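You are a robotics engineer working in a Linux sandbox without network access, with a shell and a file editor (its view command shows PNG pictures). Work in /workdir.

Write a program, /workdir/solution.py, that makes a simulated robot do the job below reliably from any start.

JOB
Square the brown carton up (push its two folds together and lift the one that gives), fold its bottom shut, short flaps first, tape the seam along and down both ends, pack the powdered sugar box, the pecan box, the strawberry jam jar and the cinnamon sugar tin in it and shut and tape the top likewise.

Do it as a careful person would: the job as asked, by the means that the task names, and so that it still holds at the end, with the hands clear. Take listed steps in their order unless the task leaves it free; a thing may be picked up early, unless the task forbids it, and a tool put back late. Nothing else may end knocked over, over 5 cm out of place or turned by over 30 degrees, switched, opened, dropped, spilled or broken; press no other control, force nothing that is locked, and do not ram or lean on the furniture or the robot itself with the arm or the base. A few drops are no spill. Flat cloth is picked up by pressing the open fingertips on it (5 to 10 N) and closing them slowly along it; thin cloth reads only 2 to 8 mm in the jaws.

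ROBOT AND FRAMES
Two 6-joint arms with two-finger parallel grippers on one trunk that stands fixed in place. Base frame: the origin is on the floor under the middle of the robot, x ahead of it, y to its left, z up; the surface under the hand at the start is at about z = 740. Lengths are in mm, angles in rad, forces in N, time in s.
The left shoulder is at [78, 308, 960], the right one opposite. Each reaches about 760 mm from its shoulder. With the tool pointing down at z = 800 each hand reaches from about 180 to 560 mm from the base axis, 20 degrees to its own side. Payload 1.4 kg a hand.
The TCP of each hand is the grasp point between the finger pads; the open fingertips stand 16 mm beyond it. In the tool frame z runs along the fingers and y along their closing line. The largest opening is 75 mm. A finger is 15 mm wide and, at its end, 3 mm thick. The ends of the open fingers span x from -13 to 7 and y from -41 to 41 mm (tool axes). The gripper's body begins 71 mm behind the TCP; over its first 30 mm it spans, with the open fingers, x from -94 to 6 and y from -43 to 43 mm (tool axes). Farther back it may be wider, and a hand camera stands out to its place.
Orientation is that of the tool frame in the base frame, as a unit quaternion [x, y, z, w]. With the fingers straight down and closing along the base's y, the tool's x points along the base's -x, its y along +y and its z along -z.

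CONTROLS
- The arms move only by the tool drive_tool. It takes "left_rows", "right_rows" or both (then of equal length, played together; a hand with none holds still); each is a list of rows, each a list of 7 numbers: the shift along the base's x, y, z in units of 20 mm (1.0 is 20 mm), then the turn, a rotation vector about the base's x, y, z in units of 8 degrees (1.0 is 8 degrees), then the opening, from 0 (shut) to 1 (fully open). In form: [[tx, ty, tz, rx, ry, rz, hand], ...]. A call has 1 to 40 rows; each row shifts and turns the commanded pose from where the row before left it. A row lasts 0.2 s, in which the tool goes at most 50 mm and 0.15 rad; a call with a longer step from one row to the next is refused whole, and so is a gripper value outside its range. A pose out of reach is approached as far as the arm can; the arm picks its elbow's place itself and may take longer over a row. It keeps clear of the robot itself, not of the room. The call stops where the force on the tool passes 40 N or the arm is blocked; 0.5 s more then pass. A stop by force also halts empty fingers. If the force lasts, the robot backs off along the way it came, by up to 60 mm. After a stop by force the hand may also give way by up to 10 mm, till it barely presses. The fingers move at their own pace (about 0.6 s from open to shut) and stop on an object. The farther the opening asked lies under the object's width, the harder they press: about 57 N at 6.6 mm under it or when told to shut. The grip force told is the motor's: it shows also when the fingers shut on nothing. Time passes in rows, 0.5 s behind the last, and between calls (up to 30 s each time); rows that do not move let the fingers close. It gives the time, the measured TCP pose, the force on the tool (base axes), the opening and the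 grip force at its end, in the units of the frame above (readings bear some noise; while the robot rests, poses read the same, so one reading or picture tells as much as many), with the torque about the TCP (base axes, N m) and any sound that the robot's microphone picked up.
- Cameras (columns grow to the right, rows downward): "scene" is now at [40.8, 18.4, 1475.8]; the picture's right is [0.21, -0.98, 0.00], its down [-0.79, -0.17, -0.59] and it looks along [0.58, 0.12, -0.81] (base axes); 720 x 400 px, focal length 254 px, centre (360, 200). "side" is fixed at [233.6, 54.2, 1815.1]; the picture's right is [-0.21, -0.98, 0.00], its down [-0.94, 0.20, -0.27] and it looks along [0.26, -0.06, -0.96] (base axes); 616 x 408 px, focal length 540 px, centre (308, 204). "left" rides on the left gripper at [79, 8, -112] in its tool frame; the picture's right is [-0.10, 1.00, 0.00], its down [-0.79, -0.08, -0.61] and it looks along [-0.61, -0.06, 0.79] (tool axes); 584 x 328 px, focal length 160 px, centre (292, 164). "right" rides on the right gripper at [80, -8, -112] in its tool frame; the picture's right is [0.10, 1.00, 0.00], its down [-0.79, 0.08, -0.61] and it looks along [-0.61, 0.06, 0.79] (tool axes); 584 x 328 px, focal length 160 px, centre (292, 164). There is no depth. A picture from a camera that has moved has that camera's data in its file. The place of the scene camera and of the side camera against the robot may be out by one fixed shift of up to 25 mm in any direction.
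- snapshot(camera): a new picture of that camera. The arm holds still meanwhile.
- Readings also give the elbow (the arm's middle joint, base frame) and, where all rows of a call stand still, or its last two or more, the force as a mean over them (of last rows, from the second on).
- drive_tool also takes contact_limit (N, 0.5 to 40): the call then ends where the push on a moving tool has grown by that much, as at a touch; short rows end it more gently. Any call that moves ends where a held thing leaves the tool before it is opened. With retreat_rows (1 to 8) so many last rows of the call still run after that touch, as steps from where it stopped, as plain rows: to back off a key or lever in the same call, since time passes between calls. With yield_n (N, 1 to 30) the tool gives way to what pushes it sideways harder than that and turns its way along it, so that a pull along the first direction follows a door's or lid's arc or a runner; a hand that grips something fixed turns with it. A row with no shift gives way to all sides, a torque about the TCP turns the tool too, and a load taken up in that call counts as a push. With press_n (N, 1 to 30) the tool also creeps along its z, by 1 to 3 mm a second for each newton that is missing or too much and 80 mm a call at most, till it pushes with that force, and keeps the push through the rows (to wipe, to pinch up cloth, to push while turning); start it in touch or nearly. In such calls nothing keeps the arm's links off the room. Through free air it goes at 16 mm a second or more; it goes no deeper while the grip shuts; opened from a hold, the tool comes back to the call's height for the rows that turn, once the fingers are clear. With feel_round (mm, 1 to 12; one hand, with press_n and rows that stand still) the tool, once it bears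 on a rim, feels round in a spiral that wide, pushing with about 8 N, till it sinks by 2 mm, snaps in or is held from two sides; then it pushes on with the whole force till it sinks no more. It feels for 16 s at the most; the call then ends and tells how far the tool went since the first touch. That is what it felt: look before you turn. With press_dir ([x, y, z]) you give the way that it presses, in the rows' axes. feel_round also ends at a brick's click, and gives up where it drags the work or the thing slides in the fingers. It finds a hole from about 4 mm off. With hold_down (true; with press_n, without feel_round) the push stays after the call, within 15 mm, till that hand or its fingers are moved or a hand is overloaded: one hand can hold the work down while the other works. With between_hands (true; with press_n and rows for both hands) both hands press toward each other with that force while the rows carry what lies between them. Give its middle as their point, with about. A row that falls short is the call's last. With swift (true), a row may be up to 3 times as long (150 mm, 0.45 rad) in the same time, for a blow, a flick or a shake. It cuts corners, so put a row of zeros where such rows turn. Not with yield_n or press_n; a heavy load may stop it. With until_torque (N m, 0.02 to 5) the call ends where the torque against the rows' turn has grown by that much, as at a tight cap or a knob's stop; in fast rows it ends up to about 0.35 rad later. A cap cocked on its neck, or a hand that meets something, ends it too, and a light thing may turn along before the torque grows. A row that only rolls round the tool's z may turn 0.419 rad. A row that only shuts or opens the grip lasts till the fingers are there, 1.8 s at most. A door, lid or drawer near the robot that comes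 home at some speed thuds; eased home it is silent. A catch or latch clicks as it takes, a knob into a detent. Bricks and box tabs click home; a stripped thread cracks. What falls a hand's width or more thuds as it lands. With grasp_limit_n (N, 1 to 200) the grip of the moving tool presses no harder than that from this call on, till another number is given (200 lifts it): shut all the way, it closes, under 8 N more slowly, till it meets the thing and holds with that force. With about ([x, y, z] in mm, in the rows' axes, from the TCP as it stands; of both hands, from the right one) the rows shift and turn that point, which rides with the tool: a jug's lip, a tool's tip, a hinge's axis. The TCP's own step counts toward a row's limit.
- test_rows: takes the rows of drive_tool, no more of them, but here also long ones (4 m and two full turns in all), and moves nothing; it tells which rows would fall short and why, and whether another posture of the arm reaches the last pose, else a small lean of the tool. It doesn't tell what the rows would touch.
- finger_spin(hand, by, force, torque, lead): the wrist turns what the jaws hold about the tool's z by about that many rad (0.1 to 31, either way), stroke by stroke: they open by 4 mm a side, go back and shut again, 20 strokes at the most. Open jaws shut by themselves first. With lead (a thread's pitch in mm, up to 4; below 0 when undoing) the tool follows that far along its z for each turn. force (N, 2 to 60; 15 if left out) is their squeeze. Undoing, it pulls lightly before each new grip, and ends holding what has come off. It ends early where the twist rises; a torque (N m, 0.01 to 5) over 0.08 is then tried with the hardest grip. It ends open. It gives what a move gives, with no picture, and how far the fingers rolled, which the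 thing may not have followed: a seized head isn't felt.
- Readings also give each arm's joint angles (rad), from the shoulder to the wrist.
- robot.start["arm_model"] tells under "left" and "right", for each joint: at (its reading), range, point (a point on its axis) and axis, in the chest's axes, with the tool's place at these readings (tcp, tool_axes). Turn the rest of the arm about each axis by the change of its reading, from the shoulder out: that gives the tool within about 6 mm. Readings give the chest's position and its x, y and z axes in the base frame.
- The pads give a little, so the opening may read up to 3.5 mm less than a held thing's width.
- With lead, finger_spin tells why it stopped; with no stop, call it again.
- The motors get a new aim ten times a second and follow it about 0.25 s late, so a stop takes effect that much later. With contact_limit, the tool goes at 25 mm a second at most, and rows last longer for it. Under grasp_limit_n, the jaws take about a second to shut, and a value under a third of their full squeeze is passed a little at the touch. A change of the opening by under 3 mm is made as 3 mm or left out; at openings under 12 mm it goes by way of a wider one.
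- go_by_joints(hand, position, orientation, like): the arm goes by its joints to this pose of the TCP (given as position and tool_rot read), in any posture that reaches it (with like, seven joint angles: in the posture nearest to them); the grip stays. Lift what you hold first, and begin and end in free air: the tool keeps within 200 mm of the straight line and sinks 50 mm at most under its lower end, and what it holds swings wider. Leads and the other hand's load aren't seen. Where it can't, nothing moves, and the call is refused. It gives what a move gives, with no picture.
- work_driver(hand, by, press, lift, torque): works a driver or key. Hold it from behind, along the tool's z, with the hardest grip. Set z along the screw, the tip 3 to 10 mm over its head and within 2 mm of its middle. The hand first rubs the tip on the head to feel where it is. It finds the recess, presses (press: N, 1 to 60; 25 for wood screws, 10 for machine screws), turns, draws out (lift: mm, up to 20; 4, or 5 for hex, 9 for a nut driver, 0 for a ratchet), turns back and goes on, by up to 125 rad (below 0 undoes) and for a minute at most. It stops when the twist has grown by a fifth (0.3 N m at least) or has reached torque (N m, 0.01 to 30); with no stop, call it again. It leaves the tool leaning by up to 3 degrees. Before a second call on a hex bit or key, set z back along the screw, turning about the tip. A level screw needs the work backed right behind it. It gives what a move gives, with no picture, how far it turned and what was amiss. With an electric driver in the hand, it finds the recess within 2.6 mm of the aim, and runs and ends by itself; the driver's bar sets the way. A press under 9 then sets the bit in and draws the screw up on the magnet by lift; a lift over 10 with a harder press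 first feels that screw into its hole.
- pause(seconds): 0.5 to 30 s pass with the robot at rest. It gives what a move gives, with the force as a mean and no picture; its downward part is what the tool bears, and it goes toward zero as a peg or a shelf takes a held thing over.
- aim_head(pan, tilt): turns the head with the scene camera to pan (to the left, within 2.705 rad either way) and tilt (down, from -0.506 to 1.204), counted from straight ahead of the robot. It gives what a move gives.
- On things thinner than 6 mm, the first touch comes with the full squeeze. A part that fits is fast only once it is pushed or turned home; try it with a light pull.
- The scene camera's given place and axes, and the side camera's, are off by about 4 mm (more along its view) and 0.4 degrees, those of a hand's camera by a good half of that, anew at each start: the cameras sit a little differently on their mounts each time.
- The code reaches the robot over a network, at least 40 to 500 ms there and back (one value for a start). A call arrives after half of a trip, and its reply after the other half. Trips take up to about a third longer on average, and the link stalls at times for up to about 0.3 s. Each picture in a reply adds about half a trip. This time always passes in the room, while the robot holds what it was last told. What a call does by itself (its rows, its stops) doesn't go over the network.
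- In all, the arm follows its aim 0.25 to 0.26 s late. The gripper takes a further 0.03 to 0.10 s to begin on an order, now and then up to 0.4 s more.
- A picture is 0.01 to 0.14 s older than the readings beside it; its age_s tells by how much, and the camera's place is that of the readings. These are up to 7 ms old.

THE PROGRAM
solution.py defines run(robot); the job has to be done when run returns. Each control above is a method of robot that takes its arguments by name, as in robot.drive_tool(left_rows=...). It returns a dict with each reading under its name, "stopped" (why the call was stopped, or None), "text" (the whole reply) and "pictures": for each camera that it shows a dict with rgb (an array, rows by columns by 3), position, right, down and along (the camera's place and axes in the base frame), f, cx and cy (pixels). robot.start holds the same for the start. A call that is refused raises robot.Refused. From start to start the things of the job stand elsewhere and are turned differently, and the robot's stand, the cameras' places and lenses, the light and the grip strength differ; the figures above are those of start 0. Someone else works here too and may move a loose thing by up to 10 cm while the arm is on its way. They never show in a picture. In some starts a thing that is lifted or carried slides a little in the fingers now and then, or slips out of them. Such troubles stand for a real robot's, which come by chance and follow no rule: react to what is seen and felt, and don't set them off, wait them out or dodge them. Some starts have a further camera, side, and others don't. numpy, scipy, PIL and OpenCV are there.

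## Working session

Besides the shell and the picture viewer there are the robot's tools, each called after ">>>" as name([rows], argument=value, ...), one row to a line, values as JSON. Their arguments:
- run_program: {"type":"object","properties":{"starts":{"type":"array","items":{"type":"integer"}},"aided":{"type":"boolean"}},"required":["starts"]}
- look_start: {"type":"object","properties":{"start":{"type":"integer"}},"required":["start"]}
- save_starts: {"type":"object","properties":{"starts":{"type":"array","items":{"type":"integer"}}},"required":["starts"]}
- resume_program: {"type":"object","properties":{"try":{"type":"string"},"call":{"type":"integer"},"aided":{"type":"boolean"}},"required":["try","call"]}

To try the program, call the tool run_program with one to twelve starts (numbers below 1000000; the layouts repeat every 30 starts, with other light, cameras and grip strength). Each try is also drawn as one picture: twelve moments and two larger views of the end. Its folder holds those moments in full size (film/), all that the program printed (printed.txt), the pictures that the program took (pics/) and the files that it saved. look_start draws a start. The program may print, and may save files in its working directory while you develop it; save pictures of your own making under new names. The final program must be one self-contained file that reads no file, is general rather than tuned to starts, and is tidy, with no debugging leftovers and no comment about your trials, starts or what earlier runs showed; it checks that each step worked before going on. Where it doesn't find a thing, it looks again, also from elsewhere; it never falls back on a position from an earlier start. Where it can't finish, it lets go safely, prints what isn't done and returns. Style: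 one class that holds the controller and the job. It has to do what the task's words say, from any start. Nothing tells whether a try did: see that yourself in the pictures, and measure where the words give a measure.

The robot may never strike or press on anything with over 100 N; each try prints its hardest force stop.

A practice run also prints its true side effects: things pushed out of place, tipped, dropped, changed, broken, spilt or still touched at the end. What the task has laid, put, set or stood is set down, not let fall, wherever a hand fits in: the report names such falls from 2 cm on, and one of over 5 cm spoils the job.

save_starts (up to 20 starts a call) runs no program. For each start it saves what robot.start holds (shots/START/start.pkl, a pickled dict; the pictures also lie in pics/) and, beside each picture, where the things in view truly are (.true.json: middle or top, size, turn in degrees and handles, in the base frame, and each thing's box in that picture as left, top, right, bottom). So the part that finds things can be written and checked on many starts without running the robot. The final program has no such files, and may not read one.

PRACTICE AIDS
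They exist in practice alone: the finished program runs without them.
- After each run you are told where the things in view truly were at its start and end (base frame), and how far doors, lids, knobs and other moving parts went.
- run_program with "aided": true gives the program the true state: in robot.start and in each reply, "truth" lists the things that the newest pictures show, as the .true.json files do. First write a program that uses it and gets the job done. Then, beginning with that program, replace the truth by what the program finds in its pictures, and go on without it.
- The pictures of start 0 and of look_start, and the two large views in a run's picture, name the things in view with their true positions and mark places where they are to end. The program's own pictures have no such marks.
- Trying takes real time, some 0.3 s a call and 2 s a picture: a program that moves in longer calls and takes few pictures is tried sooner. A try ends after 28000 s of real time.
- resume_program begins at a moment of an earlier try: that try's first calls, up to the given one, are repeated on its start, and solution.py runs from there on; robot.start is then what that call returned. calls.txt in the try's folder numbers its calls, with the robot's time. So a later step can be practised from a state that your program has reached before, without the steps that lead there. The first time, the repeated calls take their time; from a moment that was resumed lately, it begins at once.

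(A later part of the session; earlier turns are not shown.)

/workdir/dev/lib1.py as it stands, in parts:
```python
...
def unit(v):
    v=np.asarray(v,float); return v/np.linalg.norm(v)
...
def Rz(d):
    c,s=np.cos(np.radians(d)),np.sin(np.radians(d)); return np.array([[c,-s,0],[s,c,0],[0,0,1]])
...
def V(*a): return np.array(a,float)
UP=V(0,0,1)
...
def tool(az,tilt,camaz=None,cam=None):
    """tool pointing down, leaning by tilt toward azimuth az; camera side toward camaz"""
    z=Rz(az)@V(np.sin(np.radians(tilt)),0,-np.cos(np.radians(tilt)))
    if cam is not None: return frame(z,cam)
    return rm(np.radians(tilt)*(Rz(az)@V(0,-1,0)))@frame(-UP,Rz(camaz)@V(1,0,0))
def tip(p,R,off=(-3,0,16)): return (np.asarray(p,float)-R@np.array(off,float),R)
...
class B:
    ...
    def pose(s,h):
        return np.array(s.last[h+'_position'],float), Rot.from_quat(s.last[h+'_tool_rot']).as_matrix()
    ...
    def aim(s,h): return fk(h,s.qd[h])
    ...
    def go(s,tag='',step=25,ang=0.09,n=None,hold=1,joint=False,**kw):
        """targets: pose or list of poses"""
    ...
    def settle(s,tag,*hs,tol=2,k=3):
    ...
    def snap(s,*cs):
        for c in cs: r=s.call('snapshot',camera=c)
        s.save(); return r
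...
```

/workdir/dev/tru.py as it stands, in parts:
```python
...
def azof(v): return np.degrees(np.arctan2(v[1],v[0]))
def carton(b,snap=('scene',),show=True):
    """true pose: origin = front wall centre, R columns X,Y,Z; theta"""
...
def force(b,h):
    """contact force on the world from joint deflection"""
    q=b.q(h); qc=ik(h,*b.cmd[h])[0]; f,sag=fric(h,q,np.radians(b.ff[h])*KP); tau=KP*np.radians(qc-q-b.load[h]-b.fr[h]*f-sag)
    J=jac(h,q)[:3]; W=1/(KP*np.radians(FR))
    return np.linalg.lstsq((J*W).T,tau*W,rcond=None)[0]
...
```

View /workdir/view/a.png

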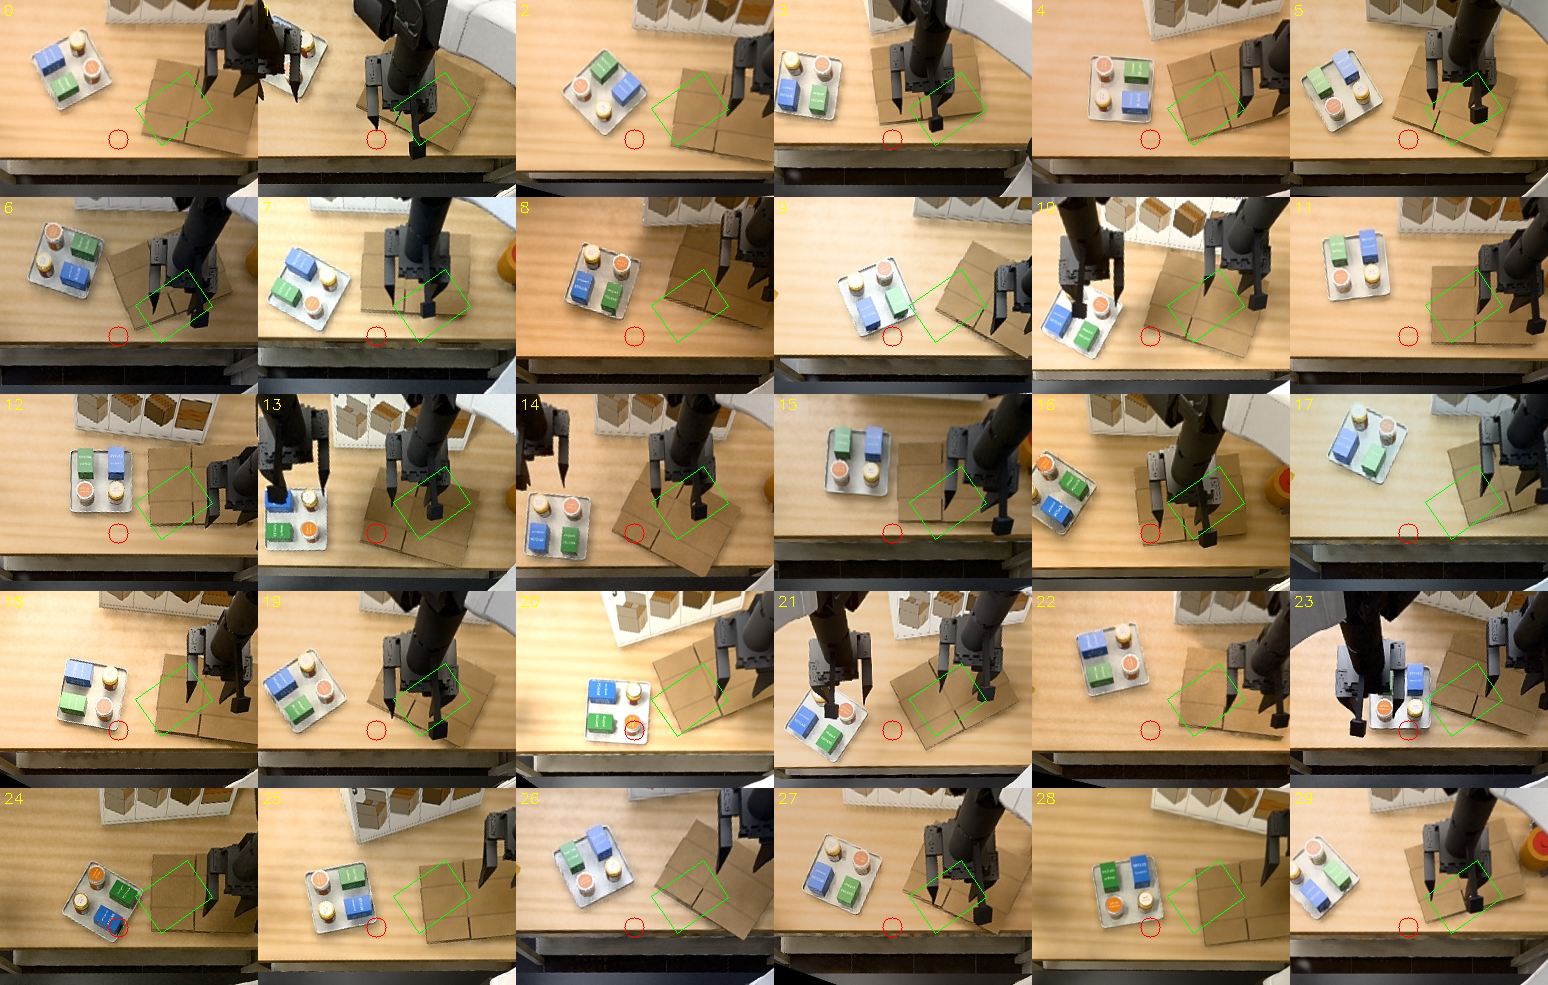

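```bash
cd /workdir; cut -c1-170 runs/067_start0/printed.txt | head -30; echo; cut -c1-170 runs/033_start0/printed.txt | head -20; echo;  cut -c1-200 runs/038_start0/printed.txt | head -20; echo; cut -c1-200 runs/060_start0/printed.txt | head -50
```

```text
   ~#321 th 89 c [ 456.  -261.5  866.3] Xaz -64 up [   0. -100.   -0.] bB=90 fB=90 lB=90 rB=90 res0 
       l [-107.2  -27.2  820.5] r [105.2 -24.1 826. ] c [  0.    0.  866.3] ang 0 az -64
       l [-103.9  -27.1  826.5] r [ 98.4 -26.3 826.6] c [ -2.6  -0.1 866.3] ang 0 az -64
       l [-106.1  -27.2  854.6] r [ 97.3 -31.3 857.7] c [ -4.4   8.5 883.5] ang 10 az -68
       l [-105.8  -37.7  882.3] r [ 98.2 -41.3 883.4] c [ -1.1  -4.9 829.3] ang 112 az -67
       l [-105.9  -47.3  893.3] r [ 98.5 -49.7 898.6] c [  3.  -13.3 836.3] ang 116 az -69
       l [-105.4  -53.5  896.1] r [ 98.3 -55.9 900.5] c [  4.1 -22.8 837.9] ang 119 az -69
       l [-105.2  -55.3  896.2] r [ 98.5 -55.8 900.3] c [  3.5 -25.8 837.8] ang 121 az -69
       l [-105.   -54.8  896.1] r [ 97.9 -55.9 901.3] c [  3.2 -26.7 838.4] ang 123 az -69
       l [-103.5  -49.8  882.2] r [ 99.5 -45.8 887.4] c [ -0.1 -20.6 832. ] ang 124 az -68
       l [-102.1  -10.2  870.3] r [ 99.7  -6.  877.6] c [ -0.9   3.8 829.7] ang 140 az -67
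       l [-104.2   24.4  837.9] r [ 96.1  26.9 841.8] c [ -3.9  14.4 800.5] ang -180 az -66
   ~#350 th 89 c [ 466.5 -251.2  797.3] Xaz -67 up [  0. 100.   0.] bB=90 fB=90 lB=90 rB=90 res0 

   ~#46 th 36 c [ 444.  -263.9  784.5] Xaz -101 up [  0.  -0. 100.]  res1 
[10, 14, 26, 36, 39]
   !! unreachable pre right [ 403.3 -454.   855.3] [-38.5  61.6  55.6  91.5  42.9 -38.8] -3.4552536128171027
   ~#53 th 36 c [ 444.1 -263.9  784.5] Xaz -101 up [  0.   0. 100.]  res1 
   ~#55 th 64 c [ 450.  -236.9  808.4] Xaz -102 up [  1.  -0. 100.]  res1 
   ~#57 th 92 c [ 455.4 -206.8  814.3] Xaz -102 up [ -1.  -0. 100.]  res1 
   ~#60 th 92 c [ 455.4 -206.6  814.3] Xaz -102 up [ -1.   0. 100.]  res1 
   ~#62 th 92 c [ 455.2 -206.3  813.6] Xaz -102 up [ -0.  -0. 100.]  res1 
#63 a r t159 p [ 433.7 -265.   879.3] e [ 0.6 -0.3 -0.1] dq [0. 0. 0. 0. 0. 0.] F [0.  0.2 1.9] w 40.3 stopped in row 6 (right hand): the held thing left the tool; the co
   ~#64 th 109 c [ 459.3 -186.   809.8] Xaz -102 up [  0.  -0. 100.]  res1 
   ~#66 th 125 c [ 463.  -168.5  801. ] Xaz -102 up [  0.   0. 100.]  res1 
   ~#68 th 135 c [ 464.9 -159.5  792.9] Xaz -102 up [ -0.  -0. 100.]  res1 
   ~#70 th 135 c [ 472.2 -145.   793. ] Xaz -102 up [ -0.  -0. 100.]  res1 
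   ~#73 th 111 c [ 455.8 -207.   809. ] Xaz -102 up [  0.  -0. 100.]  res1 
   ~#75 th 89 c [ 451.3 -232.8  813.5] Xaz -101 up [ -0.   0. 100.]  res1 

   ~#76 th 89 c [ 451.4 -232.8  813.6] Xaz -101 up [ -0.   0. 100.]  res1 
   margins [4, 5, 26, 47, 67, 61, 48, 37, 39]
   w 2.6
   ~#86 th 90 c [ 452.  -232.5  821.5] Xaz -101 up [ -8.   0. 100.]  res1 
   ~#88 th 90 c [ 451.2 -233.2  823.5] Xaz -101 up [ -6.  -0. 100.]  res1 
   ~#92 th 88 c [ 440.1 -223.7  887. ] Xaz -81 up [  4. -70.  72.]  res1 
   ~#96 th 88 c [ 438.2 -223.8  878.5] Xaz -62 up [ -7. -99.   8.]  res1 
   ~#98 th 82 c [ 440.4 -225.2  873.3] Xaz -62 up [  -4. -100.    5.]  res1 
   ~#100 th 82 c [ 440.5 -223.7  866.3] Xaz -62 up [  -0. -100.    0.]  res0 
   ~#102 th 82 c [ 440.5 -223.8  866.3] Xaz -62 up [   0. -100.    0.]  res1 

   ~#203 th 87 c [ 444.5 -222.8  866.4] Xaz -58 up [   0. -100.   -0.] lB=86 rB=87 res0 
       l e [-1.3 -0.3 -1.8] F [ 1.   0.1 -0.1]
   ~#208 th 87 c [ 447.5 -219.   866.6] Xaz -60 up [  -0. -100.    0.] bB=3 lB=86 rB=87 res0 
       l e [-1.3  2.4 -2.5] F [ 0.  -0.3 -3.9]
   ~#211 th 87 c [ 447.3 -223.   866.7] Xaz -60 up [  -0. -100.    0.] bB=39 lB=86 rB=88 res1 
       l e [-1.7  4.8 -0.3] F [ 0.2 -0.7 -4.1]
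   ~#213 th 87 c [ 447.5 -224.7  866.4] Xaz -60 up [  -0. -100.    0.] bB=76 lB=88 rB=89 res0 
   ~#214 th 87 c [ 447.5 -224.7  866.4] Xaz -60 up [   0. -100.   -0.] bB=76 lB=88 rB=89 res0 
       r e [-1.9 -0.5 -1.8] F [ 0.1 -0.3 -4.5]
   ~#218 th 87 c [ 447.5 -224.5  866.4] Xaz -60 up [   0. -100.   -0.] bB=78 lB=88 rB=89 res0 
       r e [-1.8 -1.3 -1.9] F [  0.1   0.  -10.1]
   ~#222 th 87 c [ 447.5 -224.7  866.4] Xaz -60 up [   0. -100.   -0.] bB=90 lB=90 rB=90 res0 
   ~#223 th 87 c [ 447.5 -224.7  866.4] Xaz -60 up [   0. -100.   -0.] bB=90 lB=90 rB=90 res0 
       l e [-1.7 -2.2 -1.5] F [ 1.9  0.3 -0.5]
   ~#227 th 88 c [ 451.  -223.6  866.7] Xaz -61 up [  -0. -100.    0.] bB=90 fB=-3 lB=90 rB=90 bT=2 res1 
       l e [-0.6 -5.6  1.8] F [-3.5  1.1 -0.5]
   ~#230 th 88 c [ 451.5 -222.9  866.4] Xaz -61 up [   0. -100.   -0.] bB=90 fB=33 lB=90 rB=90 bT=2 res1 
       l e [ 0.  -6.   8.3] F [-0.7  1.  -2.2]
   ~#232 th 88 c [ 451.8 -222.7  866.4] Xaz -61 up [   0. -100.   -0.] bB=90 fB=70 lB=90 rB=90 bT=2 res0 
       r e [-1.   0.4 -6.8] F [-0.5 -0.8 -2.8]
   ~#234 th 88 c [ 449.1 -223.5  866.7] Xaz -62 up [   0. -100.    0.] bB=74 fB=70 lB=89 rB=89 res1 
       r e [-2.1 11.7 -7.6] F [-0.2 -2.3 -7.1]
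   ~#237 th 89 c [ 441.4 -225.8  866.4] Xaz -64 up [   0. -100.    0.] bB=87 fB=72 lB=89 rB=90 fT=3 res1 
       r e [-2.7  4.9 -2.4] F [  0.3  -0.8 -16.6]
   ~#241 th 89 c [ 435.1 -229.1  866.1] Xaz -64 up [  -0. -100.    0.] bB=90 fB=76 lB=90 rB=90 bT=-2 fT=8 res1 
   ~#242 th 89 c [ 435.1 -229.1  866.1] Xaz -64 up [  -0. -100.    0.] bB=90 fB=76 lB=90 rB=90 bT=-2 fT=8 res1 
#246 swap l t388 p [ 399.6 -179.4  946.9] e [ 0.   0.5 -0.5] dq [0. 0. 0. 0. 0. 0.] F [-1.  1.  3.] w 29.6 stopped in row 4 (left hand): the force on the tool passed its limit at 40 N (the readings ar
#246 swap r t388 p [ 491.1 -287.4  944.7] e [-0.   0.4  0.1] dq [0. 0. 0. 0. 0. 0.] F [-0.4  0.7 -0.2] w 40.0 stopped in row 4 (left hand): the force on the tool passed its limit at 40 N (the readings
       l e [-0.5  0.2 -0.5] F [ 0.7  0.1 -0.9] r e [-0.4  0.1  0.1] F [ 0.1  0.1 -0.8]
   ~#247 th 89 c [ 438.  -227.8  866.4] Xaz -64 up [   0. -100.   -0.] bB=90 fB=90 lB=90 rB=90 fT=6 res0 
       l e [-0.   0.   1.1] F [ 0.8  0.1 -1. ]
   ~#249 th 89 c [ 440.  -227.5  866.4] Xaz -64 up [   0. -100.   -0.] bB=87 fB=85 lB=89 rB=90 fT=4 res0 
```

View /workdir/runs/060_start0/film.png

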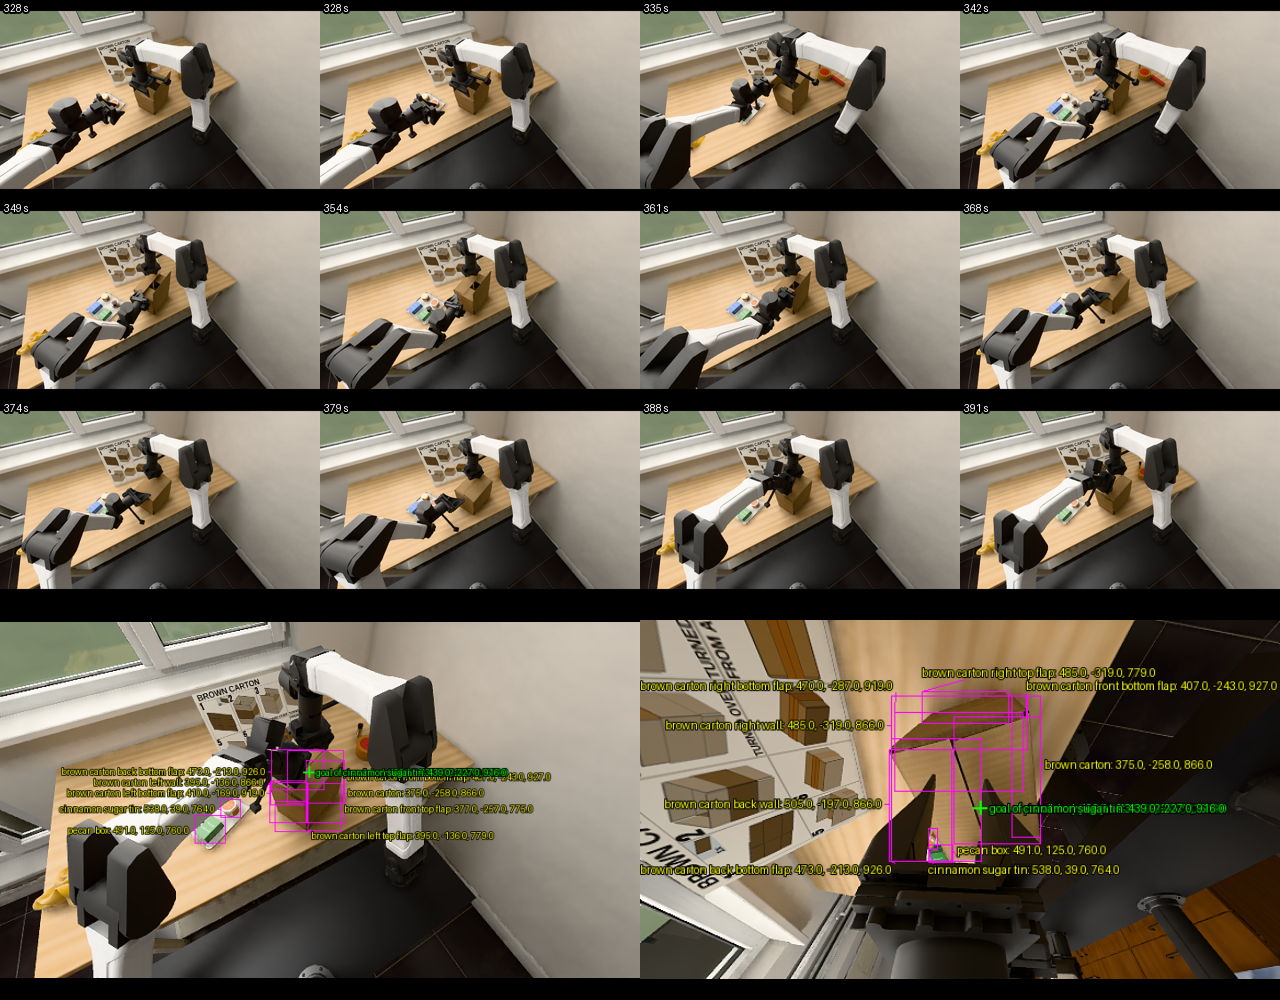

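```bash
cd /workdir; for r in 041 042 045 046; do echo "=== $r"; awk '/^def run/{p=1} p' runs/${r}_start0/solution.py | cut -c1-200 | head -14; done; for r in 046 047 049; do echo == $r; cut -c1-150 runs/${r}_start0/printed.txt | head -24; done
```

```text
=== 041
def run(robot):
    b=B(robot); b.quiet=True
    O,C,th,c=carton(b); az=azof(C[:,0]); C=Rz(az); c=V(*c[:2],0); zh=918; X=C[:,0]
    P=lambda *x: c+C@V(*x)
    def rep(): print('      e',b.pose('right')[0]-b.aim('right')[0],'F',force(b,'right')); carton(b)
    RL=tool(az,60,camaz=az+180); pin=P(-55,-72,979)
    b.go('up',left=(b.aim('left')[0]+UP*50,None),gl=0.7)
    def face(a,lean,r=48,out=0):
        return tip(P(102-r*sd(a)+(2+out)*cd(a),0,zh+r*cd(a)+(2+out)*sd(a)),tool(az,lean,camaz=az+180),(7,0,16))
    seq=[(0,15),(20,15),(45,15),(70,15),(90,15),(115,15),(135,15)]
    print([round(ik('right',*face(*s))[1]) for s in seq], ik('right',*face(0,25,100,30)))
    b.go('pre',left=(pin+UP*100,RL),right=face(0,30,130,30),gr=1,joint=True)
    b.go('pre',left=(pin+UP*40,RL),right=face(0,20,48,30)); b.settle('s','left','right'); rep()
    b.go('dn',left=(pin,RL),step=8); b.go('g',gl=0,n=4); rep()
=== 042
def run(robot):
    b=B(robot); b.quiet=True
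    O,C,th,c=carton(b); az=azof(C[:,0]); C=Rz(az); c=V(*c[:2],0); zh=918; X=C[:,0]
    P=lambda *x: c+C@V(*x)
    def rep(): print('      e',b.pose('right')[0]-b.aim('right')[0],'F',force(b,'right')); carton(b)
    RR=tool(0,12,camaz=az-90); y=-40
    def face(a,r=52,out=0):
        return tip(P(98-r*sd(a)+(4+out)*cd(a),y,zh+r*cd(a)+(4+out)*sd(a)),RR)
    print([round(ik('right',*face(s))[1]) for s in range(0,170,20)])
    p,R=b.aim('right'); b.go('back',right=(p+X*25,R),gr=0)
    b.go('pre',right=face(0,52,40)); b.settle('s','right'); rep()
    for a in (10,30,50,70,90): b.go('a',right=face(a),step=6); rep()
    b.go('a',right=[face(60),face(30),face(10,60,10)],step=8); rep()
    b.go('a',right=[face(a) for a in (30,60,90,110)],step=8); rep()
=== 045
def run(robot):
    b=B(robot); b.quiet=True
    G={}
    def loc():
        O,C,th,c=carton(b); G.update(az=azof(C[:,0]),c=V(*c[:2],0)); G['C']=Rz(G['az'])
    loc(); zh=918
    P=lambda *x: G['c']+G['C']@V(*x); D=lambda *x: G['C']@V(*x)
    def rep(*hs):
        print('      ',*[f"{h[0]} e {G['C'].T@(b.pose(h)[0]-b.aim(h)[0])} F {G['C'].T@force(b,h)}" for h in hs]); carton(b)
    az=G['az']
    # right pinch
    RP=tool(az+180,20,camaz=az+180); pin=P(60,-72,979)
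    b.go('up',right=(P(70,-60,1025),tool(0,20,camaz=az-90)),gr=0.6)
    b.go('o',right=(pin+UP*42,RP)); b.settle('s','right'); b.go('dn',right=(pin,RP),step=8); b.go('g',gr=0,n=4)
=== 046
def run(robot):
    b=B(robot); b.quiet=True; K=Box(b); P,D=K.P,K.D
    def over(side,first):
        p,R=K.straddle(side,first); b.go('o',right=(p+UP*15,R),gr=1); b.settle('s','right')
        for a,w in ((70,75),(95,75),(120,62),(140,44),(160,26)):
            if a>first: b.go('a',right=K.straddle(side,a,w),gr=w/75,fr=-UP*np.clip(4*(a-first),0,200)/58*sd(a),step=4); K.rep('right')
    def release(side):
        b.go('rel',right=K.straddle(side,130,60),gr=60/75,fr=(0,0,0),step=6); b.go('rel',right=[K.straddle(side,95),K.straddle(side,55)],gr=1,step=8); K.rep('right')
    over(1,75)
    b.go('open',gl=0.6,n=3); p,R=b.aim('left'); b.go('out',left=(p+UP*45-D(30,0,0),R),gl=0.8); K.loc()
    OL=V(3,0,16); b.mem['atleft']=OL
    def faceL(a,**k): return tip(K.arc(-1,a,0,**k),tool(K.az,np.interp(a,[0,60,120],[52,48,43]),camaz=K.az+180),OL)
    p,R=faceL(0,out=50); b.go('pre',left=[(p+UP*50,R),faceL(0,out=25)],gl=1); b.settle('s','left'); b.go('a',left=faceL(0),step=6); K.rep('left')
    F0=b.F['right'].copy()
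== 046
   ~#157 th 87 c [ 446.3 -218.9  866.3] Xaz -65 up [   0. -100.    0.] fB=-2 rB=97 res1 
       r e [-0.1 -1.6  2.3] F [ 0.2  0.1 -2.3]
   ~#163 th 87 c [ 446.5 -219.   866.3] Xaz -65 up [   0. -100.   -0.] fB=-2 rB=93 res0 
       r e [-0.7 -1.3  2.8] F [ 0.4 -0.1 -3.8]
   ~#165 th 87 c [ 446.5 -219.   866.3] Xaz -65 up [   0. -100.   -0.] fB=-2 rB=117 res0 
       r e [-2.  -2.   4.9] F [ 0.6  0.1 -4.2]
   ~#167 th 88 c [ 446.1 -218.3  866.4] Xaz -64 up [   0. -100.   -0.] fB=-2 rB=134 res1 
       r e [-4.8 -1.7  9.3] F [ 1.3  0.  -5.8]
   ~#169 th 92 c [ 444.  -214.   866.3] Xaz -64 up [   0. -100.    0.] fB=-2 rB=153 res0 
   ~#172 th 91 c [ 443.8 -214.2  866.7] Xaz -64 up [  -0. -100.    0.] rB=153 res0 
       l e [-0.3 -0.   0.3] F [ 0.2  0.  -0.4]
   ~#177 th 90 c [ 443.3 -216.1  867.3] Xaz -63 up [  -1. -100.    0.] rB=154 res1 
       l e [-1.   2.1 -0.8] F [ 2.9 -0.3 -1. ] r e [-2.1 -0.6  7.2] F [-2.1 -0.  -4.2]
   ~#179 th 84 c [ 439.2 -224.4  869.1] Xaz -59 up [  -3. -100.    0.] lB=9 rB=155 res1 
       l e [-24.   -0.4 -25.9] F [ 6.  -0.1 -1.3] r e [ 2.5 -1.8  6.9] F [-2.9  0.4 -3.1]
   ~#181 th 84 c [ 440.1 -229.6  870.5] Xaz -59 up [  -4. -100.    1.] lB=5 rB=155 res1 
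       l e [-29.5   2.1 -21.9] F [ 7.  -0.2 -3.9] r e [13.6 -0.1  6.6] F [-3.6  0.4 -2.2]
   ~#183 th 84 c [ 446.8 -239.9  866.7] Xaz -60 up [  -0. -100.    0.] lB=5 rB=155 res1 
       l e [-29.2   2.9   0.6] F [ 9.   0.3 -9.2] r e [19.8  0.4  6.1] F [-3.3  0.5 -1.1]
   ~#185 th 83 c [ 450.  -245.   866.3] Xaz -60 up [  -0. -100.   -0.] lB=6 rB=156 res1 
       l e [-21.    2.5  22.8] F [  9.9   0.9 -12.8] r e [23.5 -0.4  6.1] F [-2.5  0.7 -0.6]
   ~#187 th 83 c [ 450.3 -248.   866.3] Xaz -60 up [   0. -100.   -0.] lB=5 rB=156 fT=2 res1 
       l e [ -6.8   2.1 -14.1] F [ 1.  -0.3  1.8]
   ~#189 th 83 c [ 449.2 -244.5  866.3] Xaz -59 up [   0. -100.   -0.] lB=4 rB=157 res1 
== 047
   ~#114 th 83 c [ 446.  -223.7  867.5] Xaz -64 up [  -0. -100.    1.] fB=-2 res1 
      17/48/2.5/0 25/50/1.7/0 30/50/2.4/0
   ~#123 th 92 c [ 443.1 -212.8  866.3] Xaz -64 up [   0. -100.    0.] fB=-2 rB=18 res1 
      38/50/3.3/0 44/50/4.0/0 54/51/4.9/0
   ~#127 th 92 c [ 443.2 -212.8  866.3] Xaz -64 up [   0. -100.   -0.] fB=-2 rB=43 res1 
      66/52/5.1/0 81/53/5.2/0 97/52/4.7/0
   ~#131 th 92 c [ 443.2 -212.8  866.3] Xaz -64 up [   0. -100.   -0.] fB=-2 rB=95 res1 
       r e [4.5 1.1 0.7] F [-0.3  0.3 -3.5]
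   ~#133 th 87 c [ 445.5 -218.   866.3] Xaz -65 up [   0. -100.   -0.] fB=-2 rB=125 res0 
   ~#136 th 87 c [ 445.5 -218.   866.3] Xaz -65 up [   0. -100.   -0.] rB=125 res0 
       l e [-4.4 -0.7  3.9] F [ 6.9  0.7 -2.3]
   ~#142 th 88 c [ 446.7 -217.5  866.3] Xaz -66 up [   0. -100.   -0.] rB=126 res0 
      15/73/2.5/6 20/65/2.0/7 23/51/3.1/8
   ~#146 th 87 c [ 447.  -221.4  868.4] Xaz -65 up [  -2. -100.    0.] lB=8 rB=122 res1 
      25/47/4.5/8 29/42/5.9/9 33/34/7.1/9
   ~#150 th 87 c [ 445.5 -222.   868.3] Xaz -64 up [  -2. -100.    0.] lB=10 rB=123 res0 
      46/20/8.3/10 94/10/8.1/9 110/8/2.8/-10
   ~#154 th 87 c [ 453.8 -238.5  866.3] Xaz -64 up [  -0. -100.   -0.] lB=4 rB=124 res0 
      111/8/2.2/-20 113/8/3.5/-24 115/8/4.5/-25
   ~#158 th 87 c [ 462.  -252.   866.3] Xaz -64 up [   0. -100.   -0.] lB=8 rB=126 res1 
       l e [-9.2 -3.8 -3.8] F [ 2.5  0.6 -1.3]
   ~#160 th 87 c [ 458.3 -243.5  866.3] Xaz -63 up [   0. -100.    0.] rB=126 res0 
       r e [5.6 1.2 6.3] F [-0.4  0.2 -4.8]
   ~#164 th 87 c [ 445.5 -224.7  866.3] Xaz -61 up [   0. -100.    0.] rB=156 res0 
== 049
   ~#137 th 87 c [ 445.5 -218.   866.3] Xaz -65 up [   0. -100.   -0.] rB=125 res0 
       l e [-1.7 -3.7  7.3] F [ 3.1  0.9 -1.3]
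   ~#143 th 88 c [ 446.7 -217.5  866.3] Xaz -66 up [   0. -100.   -0.] rB=126 res0 
      7/70/3.0/-4 14/69/3.7/-4 21/60/4.4/-4
   ~#147 th 87 c [ 445.2 -221.2  868.2] Xaz -64 up [  -2. -100.    0.] lB=18 rB=122 res1 
      24/54/5.2/-4 28/52/6.3/-4 34/49/7.5/-4
   ~#151 th 87 c [ 445.  -222.   866.3] Xaz -64 up [  -0. -100.   -0.] lB=34 rB=121 res1 
      42/49/8.3/-4 51/47/8.9/-4 61/46/9.0/-5
   ~#155 th 87 c [ 445.  -222.   866.3] Xaz -64 up [  -0. -100.   -0.] lB=69 rB=121 res1 
      66/44/9.0/-5 67/43/9.0/-6 68/43/9.0/-6
   ~#159 th 87 c [ 445.  -222.   866.3] Xaz -64 up [  -0. -100.   -0.] lB=75 rB=121 res1 
      68/42/9.0/-6 68/42/9.0/-6 69/42/9.0/-6
   ~#163 th 87 c [ 445.  -222.2  866.3] Xaz -64 up [  -0. -100.   -0.] lB=77 rB=122 res1 
      70/42/9.0/-6 70/42/9.0/-7 72/42/9.0/-7
   ~#167 th 87 c [ 445.  -222.5  866.3] Xaz -64 up [   0. -100.   -0.] lB=80 rB=122 res0 
      72/42/9.0/-7 73/42/9.0/-7 101/39/9.0/-7
   ~#171 th 87 c [ 445.2 -222.3  866.3] Xaz -64 up [   0. -100.    0.] lB=116 rB=123 res1 
      132/40/6.7/-10
   ~#173 th 87 c [ 445.3 -222.3  866.3] Xaz -64 up [   0. -100.   -0.] lB=140 rB=123 res1 
       l e [-2.7 -4.4 -0.1] F [ 2.7  0.8 -0.8]
   ~#175 th 87 c [ 444.  -219.5  866.3] Xaz -64 up [   0. -100.   -0.] lB=75 rB=125 res1 
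   ~#177 th 87 c [ 444.  -219.5  866.3] Xaz -64 up [   0. -100.   -0.] lB=75 rB=125 res0 
   .. a stopped in row 5 (right hand): the held  [array([-3.4,  0.5, -0.7]), array([-2.4,  1.7,  1.1])]
       r e [-3.7 -2.9  2.1] F [ 1.1  0.9 -2.7]
```

```bash
cd /workdir; cat tools/mk.sh; cat > dev/e30.py <<'E'
def run(robot):
    b=B(robot); b.quiet=True
    O,C,th,c=carton(b); O[2]=740; Y=azof(C[:,0]); C=Rz(Y)
    def at(O,Y,z):
        p=O+Rz(Y)@V(90,-30,z); return tip(p,Rz(Y+108)@tool(0,15,camaz=162))
    def rep():
        print('   e',b.pose('right')[0]-b.aim('right')[0],'F',force(b,'right')); o,c2,_,_=carton(b,(),False); print('      O',o,'Y %.1f'%azof(c2[:,0]))
    b.go('up',right=at(O,Y,90),gr=1,joint=True); b.go('dn',right=at(O,Y,25)); b.settle('s','right'); b.snap('scene')
    b.go('dn',right=at(O,Y,8),step=6); rep(); b.go('pr',fr=-UP*8,n=4); rep()
    d=unit(V(-1,.5,0))
    for k in (1,2,3,4): b.go('drag',right=at(O+d*20*k,Y,8),step=6,fr=-UP*8+d*min(k,3)); rep()
    for k in (1,2): b.go('turn',right=at(O+d*80,Y+10*k,8),step=6,ang=.04,fr=-UP*8); rep()
    b.go('up',right=at(O+d*80,Y+20,60),fr=(0,0,0)); rep()
E
rm -f dev/resume.pkl; tools/mk.sh dev/tru.py dev/e30.py
```

```text
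#!/bin/bash
cd /workdir; cat dev/lib1.py "$@" > solution.py
```

>>> run_program(starts=[8,9], aided=true)

```text
start 8: the program ran to its end; ended at 25 s after 15 calls; force stops 0; side effects: none; picture: runs/069_start8/film.png
truly, at the start (base frame, mm): brown carton middle [556.0, -266.0, 742.0], turned -108.0 degrees; powdered sugar box middle [485.0, 123.0, 762.0], turned -108.0 degrees; brown carton inside top [509.0, -250.0, 813.0], turned -108.0 degrees; pecan box middle [455.0, 32.0, 760.0], turned -108.0 degrees; strawberry jam jar middle [578.0, 93.0, 766.0], turned -108.0 degrees; cinnamon sugar tin middle [548.0, 2.0, 764.0], turned -108.0 degrees; brown carton front bottom flap middle [469.0, -237.0, 742.0], turned to 0.0 degrees (shut 90.0, open 0.0); brown carton back bottom flap middle [426.0, -370.0, 751.0], turned to 0.0 degrees (shut 90.0, open 0.0); brown carton left bottom flap middle [482.0, -210.0, 748.0], turned to 0.0 degrees (shut 90.0, open 0.0); brown carton right bottom flap middle [420.0, -400.0, 744.0], turned to -0.0 degrees (shut 90.0, open 0.0); brown carton back wall middle [513.0, -399.0, 751.0], turned to 178.0 degrees (shut 90.0, open 0.0); brown carton left wall middle [565.0, -237.0, 748.0], turned to 2.0 degrees (shut 90.0, open 0.0); yellow napkin middle [486.0, 499.0, 764.0], its own corners [[453.0, 529.0, 741.0], [474.0, 381.0, 745.0], [515.0, 525.0, 799.0], [494.0, 623.0, 729.0]], 22% lying open; brown carton left top flap middle [649.0, -264.0, 748.0], turned to 0.0 degrees (shut 90.0, open 0.0); brown carton front top flap middle [643.0, -294.0, 742.0], turned to 0.0 degrees (shut 90.0, open 0.0); brown carton back top flap middle [600.0, -427.0, 751.0], turned to 0.0 degrees (shut 90.0, open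 0.0)
truly, at the end (base frame, mm): brown carton middle [526.0, -263.0, 742.0], turned -120.0 degrees; powdered sugar box middle [485.0, 123.0, 762.0], turned -108.0 degrees; brown carton inside top [483.0, -238.0, 813.0], turned -120.0 degrees; pecan box middle [455.0, 32.0, 760.0], turned -108.0 degrees; strawberry jam jar middle [578.0, 93.0, 766.0], turned -108.0 degrees; cinnamon sugar tin middle [548.0, 2.0, 764.0], turned -108.0 degrees; brown carton back wall middle [455.0, -384.0, 751.0], turned to 178.0 degrees (shut 90.0, open 0.0); brown carton back bottom flap middle [376.0, -337.0, 751.0], turned to 0.0 degrees (shut 90.0, open 0.0); brown carton right bottom flap middle [364.0, -365.0, 744.0], turned to 0.1 degrees (shut 90.0, open 0.0); brown carton front bottom flap middle [447.0, -217.0, 742.0], turned to 0.0 degrees (shut 90.0, open 0.0); brown carton left wall middle [541.0, -237.0, 748.0], turned to 2.0 degrees (shut 90.0, open 0.0); brown carton left bottom flap middle [466.0, -193.0, 748.0], turned to -0.0 degrees (shut 90.0, open 0.0); brown carton back top flap middle [534.0, -430.0, 751.0], turned to 0.0 degrees (shut 90.0, open 0.0); brown carton front top flap middle [605.0, -309.0, 742.0], turned to -0.0 degrees (shut 90.0, open 0.0); brown carton left top flap middle [617.0, -281.0, 748.0], turned to 0.0 degrees (shut 90.0, open 0.0); yellow napkin middle [486.0, 499.0, 764.0], its own corners [[453.0, 529.0, 741.0], [474.0, 381.0, 745.0], [515.0, 525.0, 799.0], [494.0, 623.0, 729.0]], 22% lying open
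truly, parts that move: brown carton front bottom flap turns from 90 (shut) to 0 (open) degrees: 0 at the start, 0 to 0.1 on the way, 0 at the end; brown carton back bottom flap turns from 90 (shut) to 0 (open) degrees: 0 at the start, 0 to 0 on the way, 0 at the end; brown carton left bottom flap turns from 90 (shut) to 0 (open) degrees: 0 at the start, 0 to 0 on the way, -0 at the end; brown carton right bottom flap turns from 90 (shut) to 0 (open) degrees: -0 at the start, -0 to 0.1 on the way, 0.1 at the end; brown carton back wall turns from 90 (shut) to 0 (open) degrees: 178 at the start, 178 to 178 on the way, 178 at the end; brown carton left wall turns from 90 (shut) to 0 (open) degrees: 2 at the start, 2 to 2 on the way, 2 at the end; brown carton left top flap turns from 90 (shut) to 0 (open) degrees: 0 at the start, 0 to 0 on the way, 0 at the end; brown carton front top flap turns from 90 (shut) to 0 (open) degrees: 0 at the start, -0.1 to 0 on the way, -0 at the end
   ~#1 th 2 c [ 534.4 -332.1  746.4] Xaz -108 up [  0.   0. 100.]  res1 
   e [ 1.8 -1.6  5.2] F [ 0.8  0.3 -2.5]
      O [ 556.  -265.7  742.3] Y -108.0
   e [ 0.6 -1.5  4.2] F [  0.7   0.2 -10. ]
      O [ 556.  -265.7  743.2] Y -108.0
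   e [17.  -6.7  3.4] F [-2.9  1.5 -6.5]
      O [ 555.9 -265.7  742.7] Y -107.9
   e [14.  -8.   2.1] F [-3.6  2.2 -6.4]
      O [ 545.9 -264.7  745.4] Y -111.9
   e [10.5 -8.1  2.2] F [-3.7  2.8 -7.3]
      O [ 535.8 -263.9  745.4] Y -116.5
   e [ 9.3 -8.1  2.1] F [-3.6  2.9 -7.5]
      O [ 525.9 -263.4  745.4] Y -120.8
   e [-7.5  0.   3.4] F [  1.4  -0.1 -10.7]
      O [ 525.8 -263.3  745.4] Y -120.8
   e [-26.4   7.    5.3] F [  3.4  -0.8 -14. ]
      O [ 525.9 -263.4  745.2] Y -120.8
   e [5.4 1.7 6.6] F [-0.1 -0.3 -2.4]
      O [ 525.9 -263.   741.9] Y -120.4

start 9: the program ran to its end; ended at 20 s after 14 calls; force stops 0; side effects: none; picture: runs/069_start9/film.png
truly, at the start (base frame, mm): brown carton middle [487.0, -318.0, 742.0], turned -119.0 degrees; powdered sugar box middle [396.0, 40.0, 762.0], turned -67.0 degrees; brown carton inside top [444.0, -294.0, 813.0], turned -119.0 degrees; pecan box middle [434.0, -48.0, 760.0], turned -67.0 degrees; strawberry jam jar middle [486.0, 78.0, 766.0], turned -67.0 degrees; cinnamon sugar tin middle [524.0, -10.0, 764.0], turned -67.0 degrees; brown carton back bottom flap middle [340.0, -397.0, 751.0], turned to 0.0 degrees (shut 90.0, open 0.0); brown carton front bottom flap middle [407.0, -274.0, 742.0], turned to 0.0 degrees (shut 90.0, open 0.0); brown carton left bottom flap middle [425.0, -249.0, 748.0], turned to 0.0 degrees (shut 90.0, open 0.0); yellow napkin middle [486.0, 449.0, 764.0], its own corners [[453.0, 479.0, 741.0], [474.0, 331.0, 745.0], [515.0, 475.0, 799.0], [494.0, 573.0, 729.0]], 22% lying open; brown carton back wall middle [420.0, -441.0, 751.0], turned to 178.0 degrees (shut 90.0, open 0.0); brown carton left wall middle [502.0, -291.0, 748.0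], turned to 2.0 degrees (shut 90.0, open 0.0); brown carton back top flap middle [500.0, -484.0, 751.0], turned to 0.0 degrees (shut 90.0, open 0.0); brown carton front top flap middle [567.0, -362.0, 742.0], turned to 0.0 degrees (shut 90.0, open 0.0); brown carton left top flap middle [578.0, -334.0, 748.0], turned to 0.0 degrees (shut 90.0, open 0.0); toppings tray middle [459.0, 15.0, 746.0], turned -67.0 degrees
truly, at the end (base frame, mm): brown carton middle [433.0, -289.0, 742.0], turned -113.0 degrees; powdered sugar box middle [396.0, 40.0, 762.0], turned -67.0 degrees; brown carton inside top [387.0, -270.0, 813.0], turned -113.0 degrees; pecan box middle [434.0, -48.0, 760.0], turned -67.0 degrees; strawberry jam jar middle [486.0, 78.0, 766.0], turned -67.0 degrees; cinnamon sugar tin middle [524.0, -10.0, 764.0], turned -67.0 degrees; brown carton back wall middle [378.0, -418.0, 751.0], turned to 178.0 degrees (shut 90.0, open 0.0); brown carton back bottom flap middle [294.0, -382.0, 751.0], turned to 0.0 degrees (shut 90.0, open 0.0); brown carton front bottom flap middle [349.0, -253.0, 742.0], turned to 0.0 degrees (shut 90.0, open 0.0); brown carton left wall middle [445.0, -261.0, 748.0], turned to 2.0 degrees (shut 90.0, open 0.0); brown carton left bottom flap middle [364.0, -227.0, 748.0], turned to 0.0 degrees (shut 90.0, open 0.0); brown carton back top flap middle [462.0, -454.0, 751.0], turned to 0.0 degrees (shut 90.0, open 0.0); brown carton front top flap middle [517.0, -325.0, 742.0], turned to -0.0 degrees (shut 90.0, open 0.0); brown carton left top flap middle [525.0, -296.0, 748.0], turned to 0.0 degrees (shut 90.0, open 0.0); yellow napkin middle [486.0, 449.0, 764.0], its own corners [[453.0, 479.0, 741.0], [474.0, 331.0, 745.0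], [515.0, 475.0, 799.0], [494.0, 573.0, 729.0]], 22% lying open; red tape gun middle [521.0, -665.0, 769.0], turned 15.0 degrees
truly, parts that move: brown carton back bottom flap turns from 90 (shut) to 0 (open) degrees: 0 at the start, 0 to 0 on the way, 0 at the end; brown carton front bottom flap turns from 90 (shut) to 0 (open) degrees: 0 at the start, 0 to 0 on the way, 0 at the end; brown carton left bottom flap turns from 90 (shut) to 0 (open) degrees: 0 at the start, 0 to 0 on the way, 0 at the end; brown carton back wall turns from 90 (shut) to 0 (open) degrees: 178 at the start, 178 to 178 on the way, 178 at the end; brown carton left wall turns from 90 (shut) to 0 (open) degrees: 2 at the start, 2 to 2 on the way, 2 at the end; brown carton back top flap turns from 90 (shut) to 0 (open) degrees: 0 at the start, 0 to 0 on the way, 0 at the end; brown carton front top flap turns from 90 (shut) to 0 (open) degrees: 0 at the start, 0 to 0 on the way, -0 at the end; brown carton left top flap turns from 90 (shut) to 0 (open) degrees: 0 at the start, 0 to 0 on the way, 0 at the end
   ~#1 th 2 c [ 453.6 -379.3  746.5] Xaz -119 up [  0.   0. 100.]  res0 
   e [-0.1 -0.5  8.2] F [ 1.6  0.  -5.8]
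      O [ 487.2 -318.1  745.4] Y -118.8
   e [-1.1 -1.9  6.8] F [  1.7   0.3 -13.4]
      O [ 487.2 -318.1  745.4] Y -118.8
   e [15.6 -7.1  8.7] F [ -1.3   1.2 -10.7]
      O [ 487.2 -318.1  745.4] Y -118.8
   e [ 20.4 -11.4   8.7] F [-2.9  2.5 -9.8]
      O [ 478.3 -315.8  745.4] Y -119.6
   e [ 20.4 -11.7   8.1] F [ -3.3   3.  -10.2]
      O [ 462.1 -309.   744.9] Y -119.8
   e [17.1 -9.9  7.6] F [ -2.8   3.  -11.8]
      O [ 440.8 -298.4  744.9] Y -119.5
   e [5.3 0.8 7.1] F [  0.9  -0.7 -13.1]
      O [ 433.7 -288.8  745. ] Y -113.8
   e [-12.8  11.1   7.3] F [  2.7  -1.9 -16.4]
      O [ 433.7 -288.8  745. ] Y -113.8
   e [4.1 3.4 3.6] F [-0.3 -0.9 -2.1]
      O [ 432.9 -289.1  741.9] Y -113.1
```

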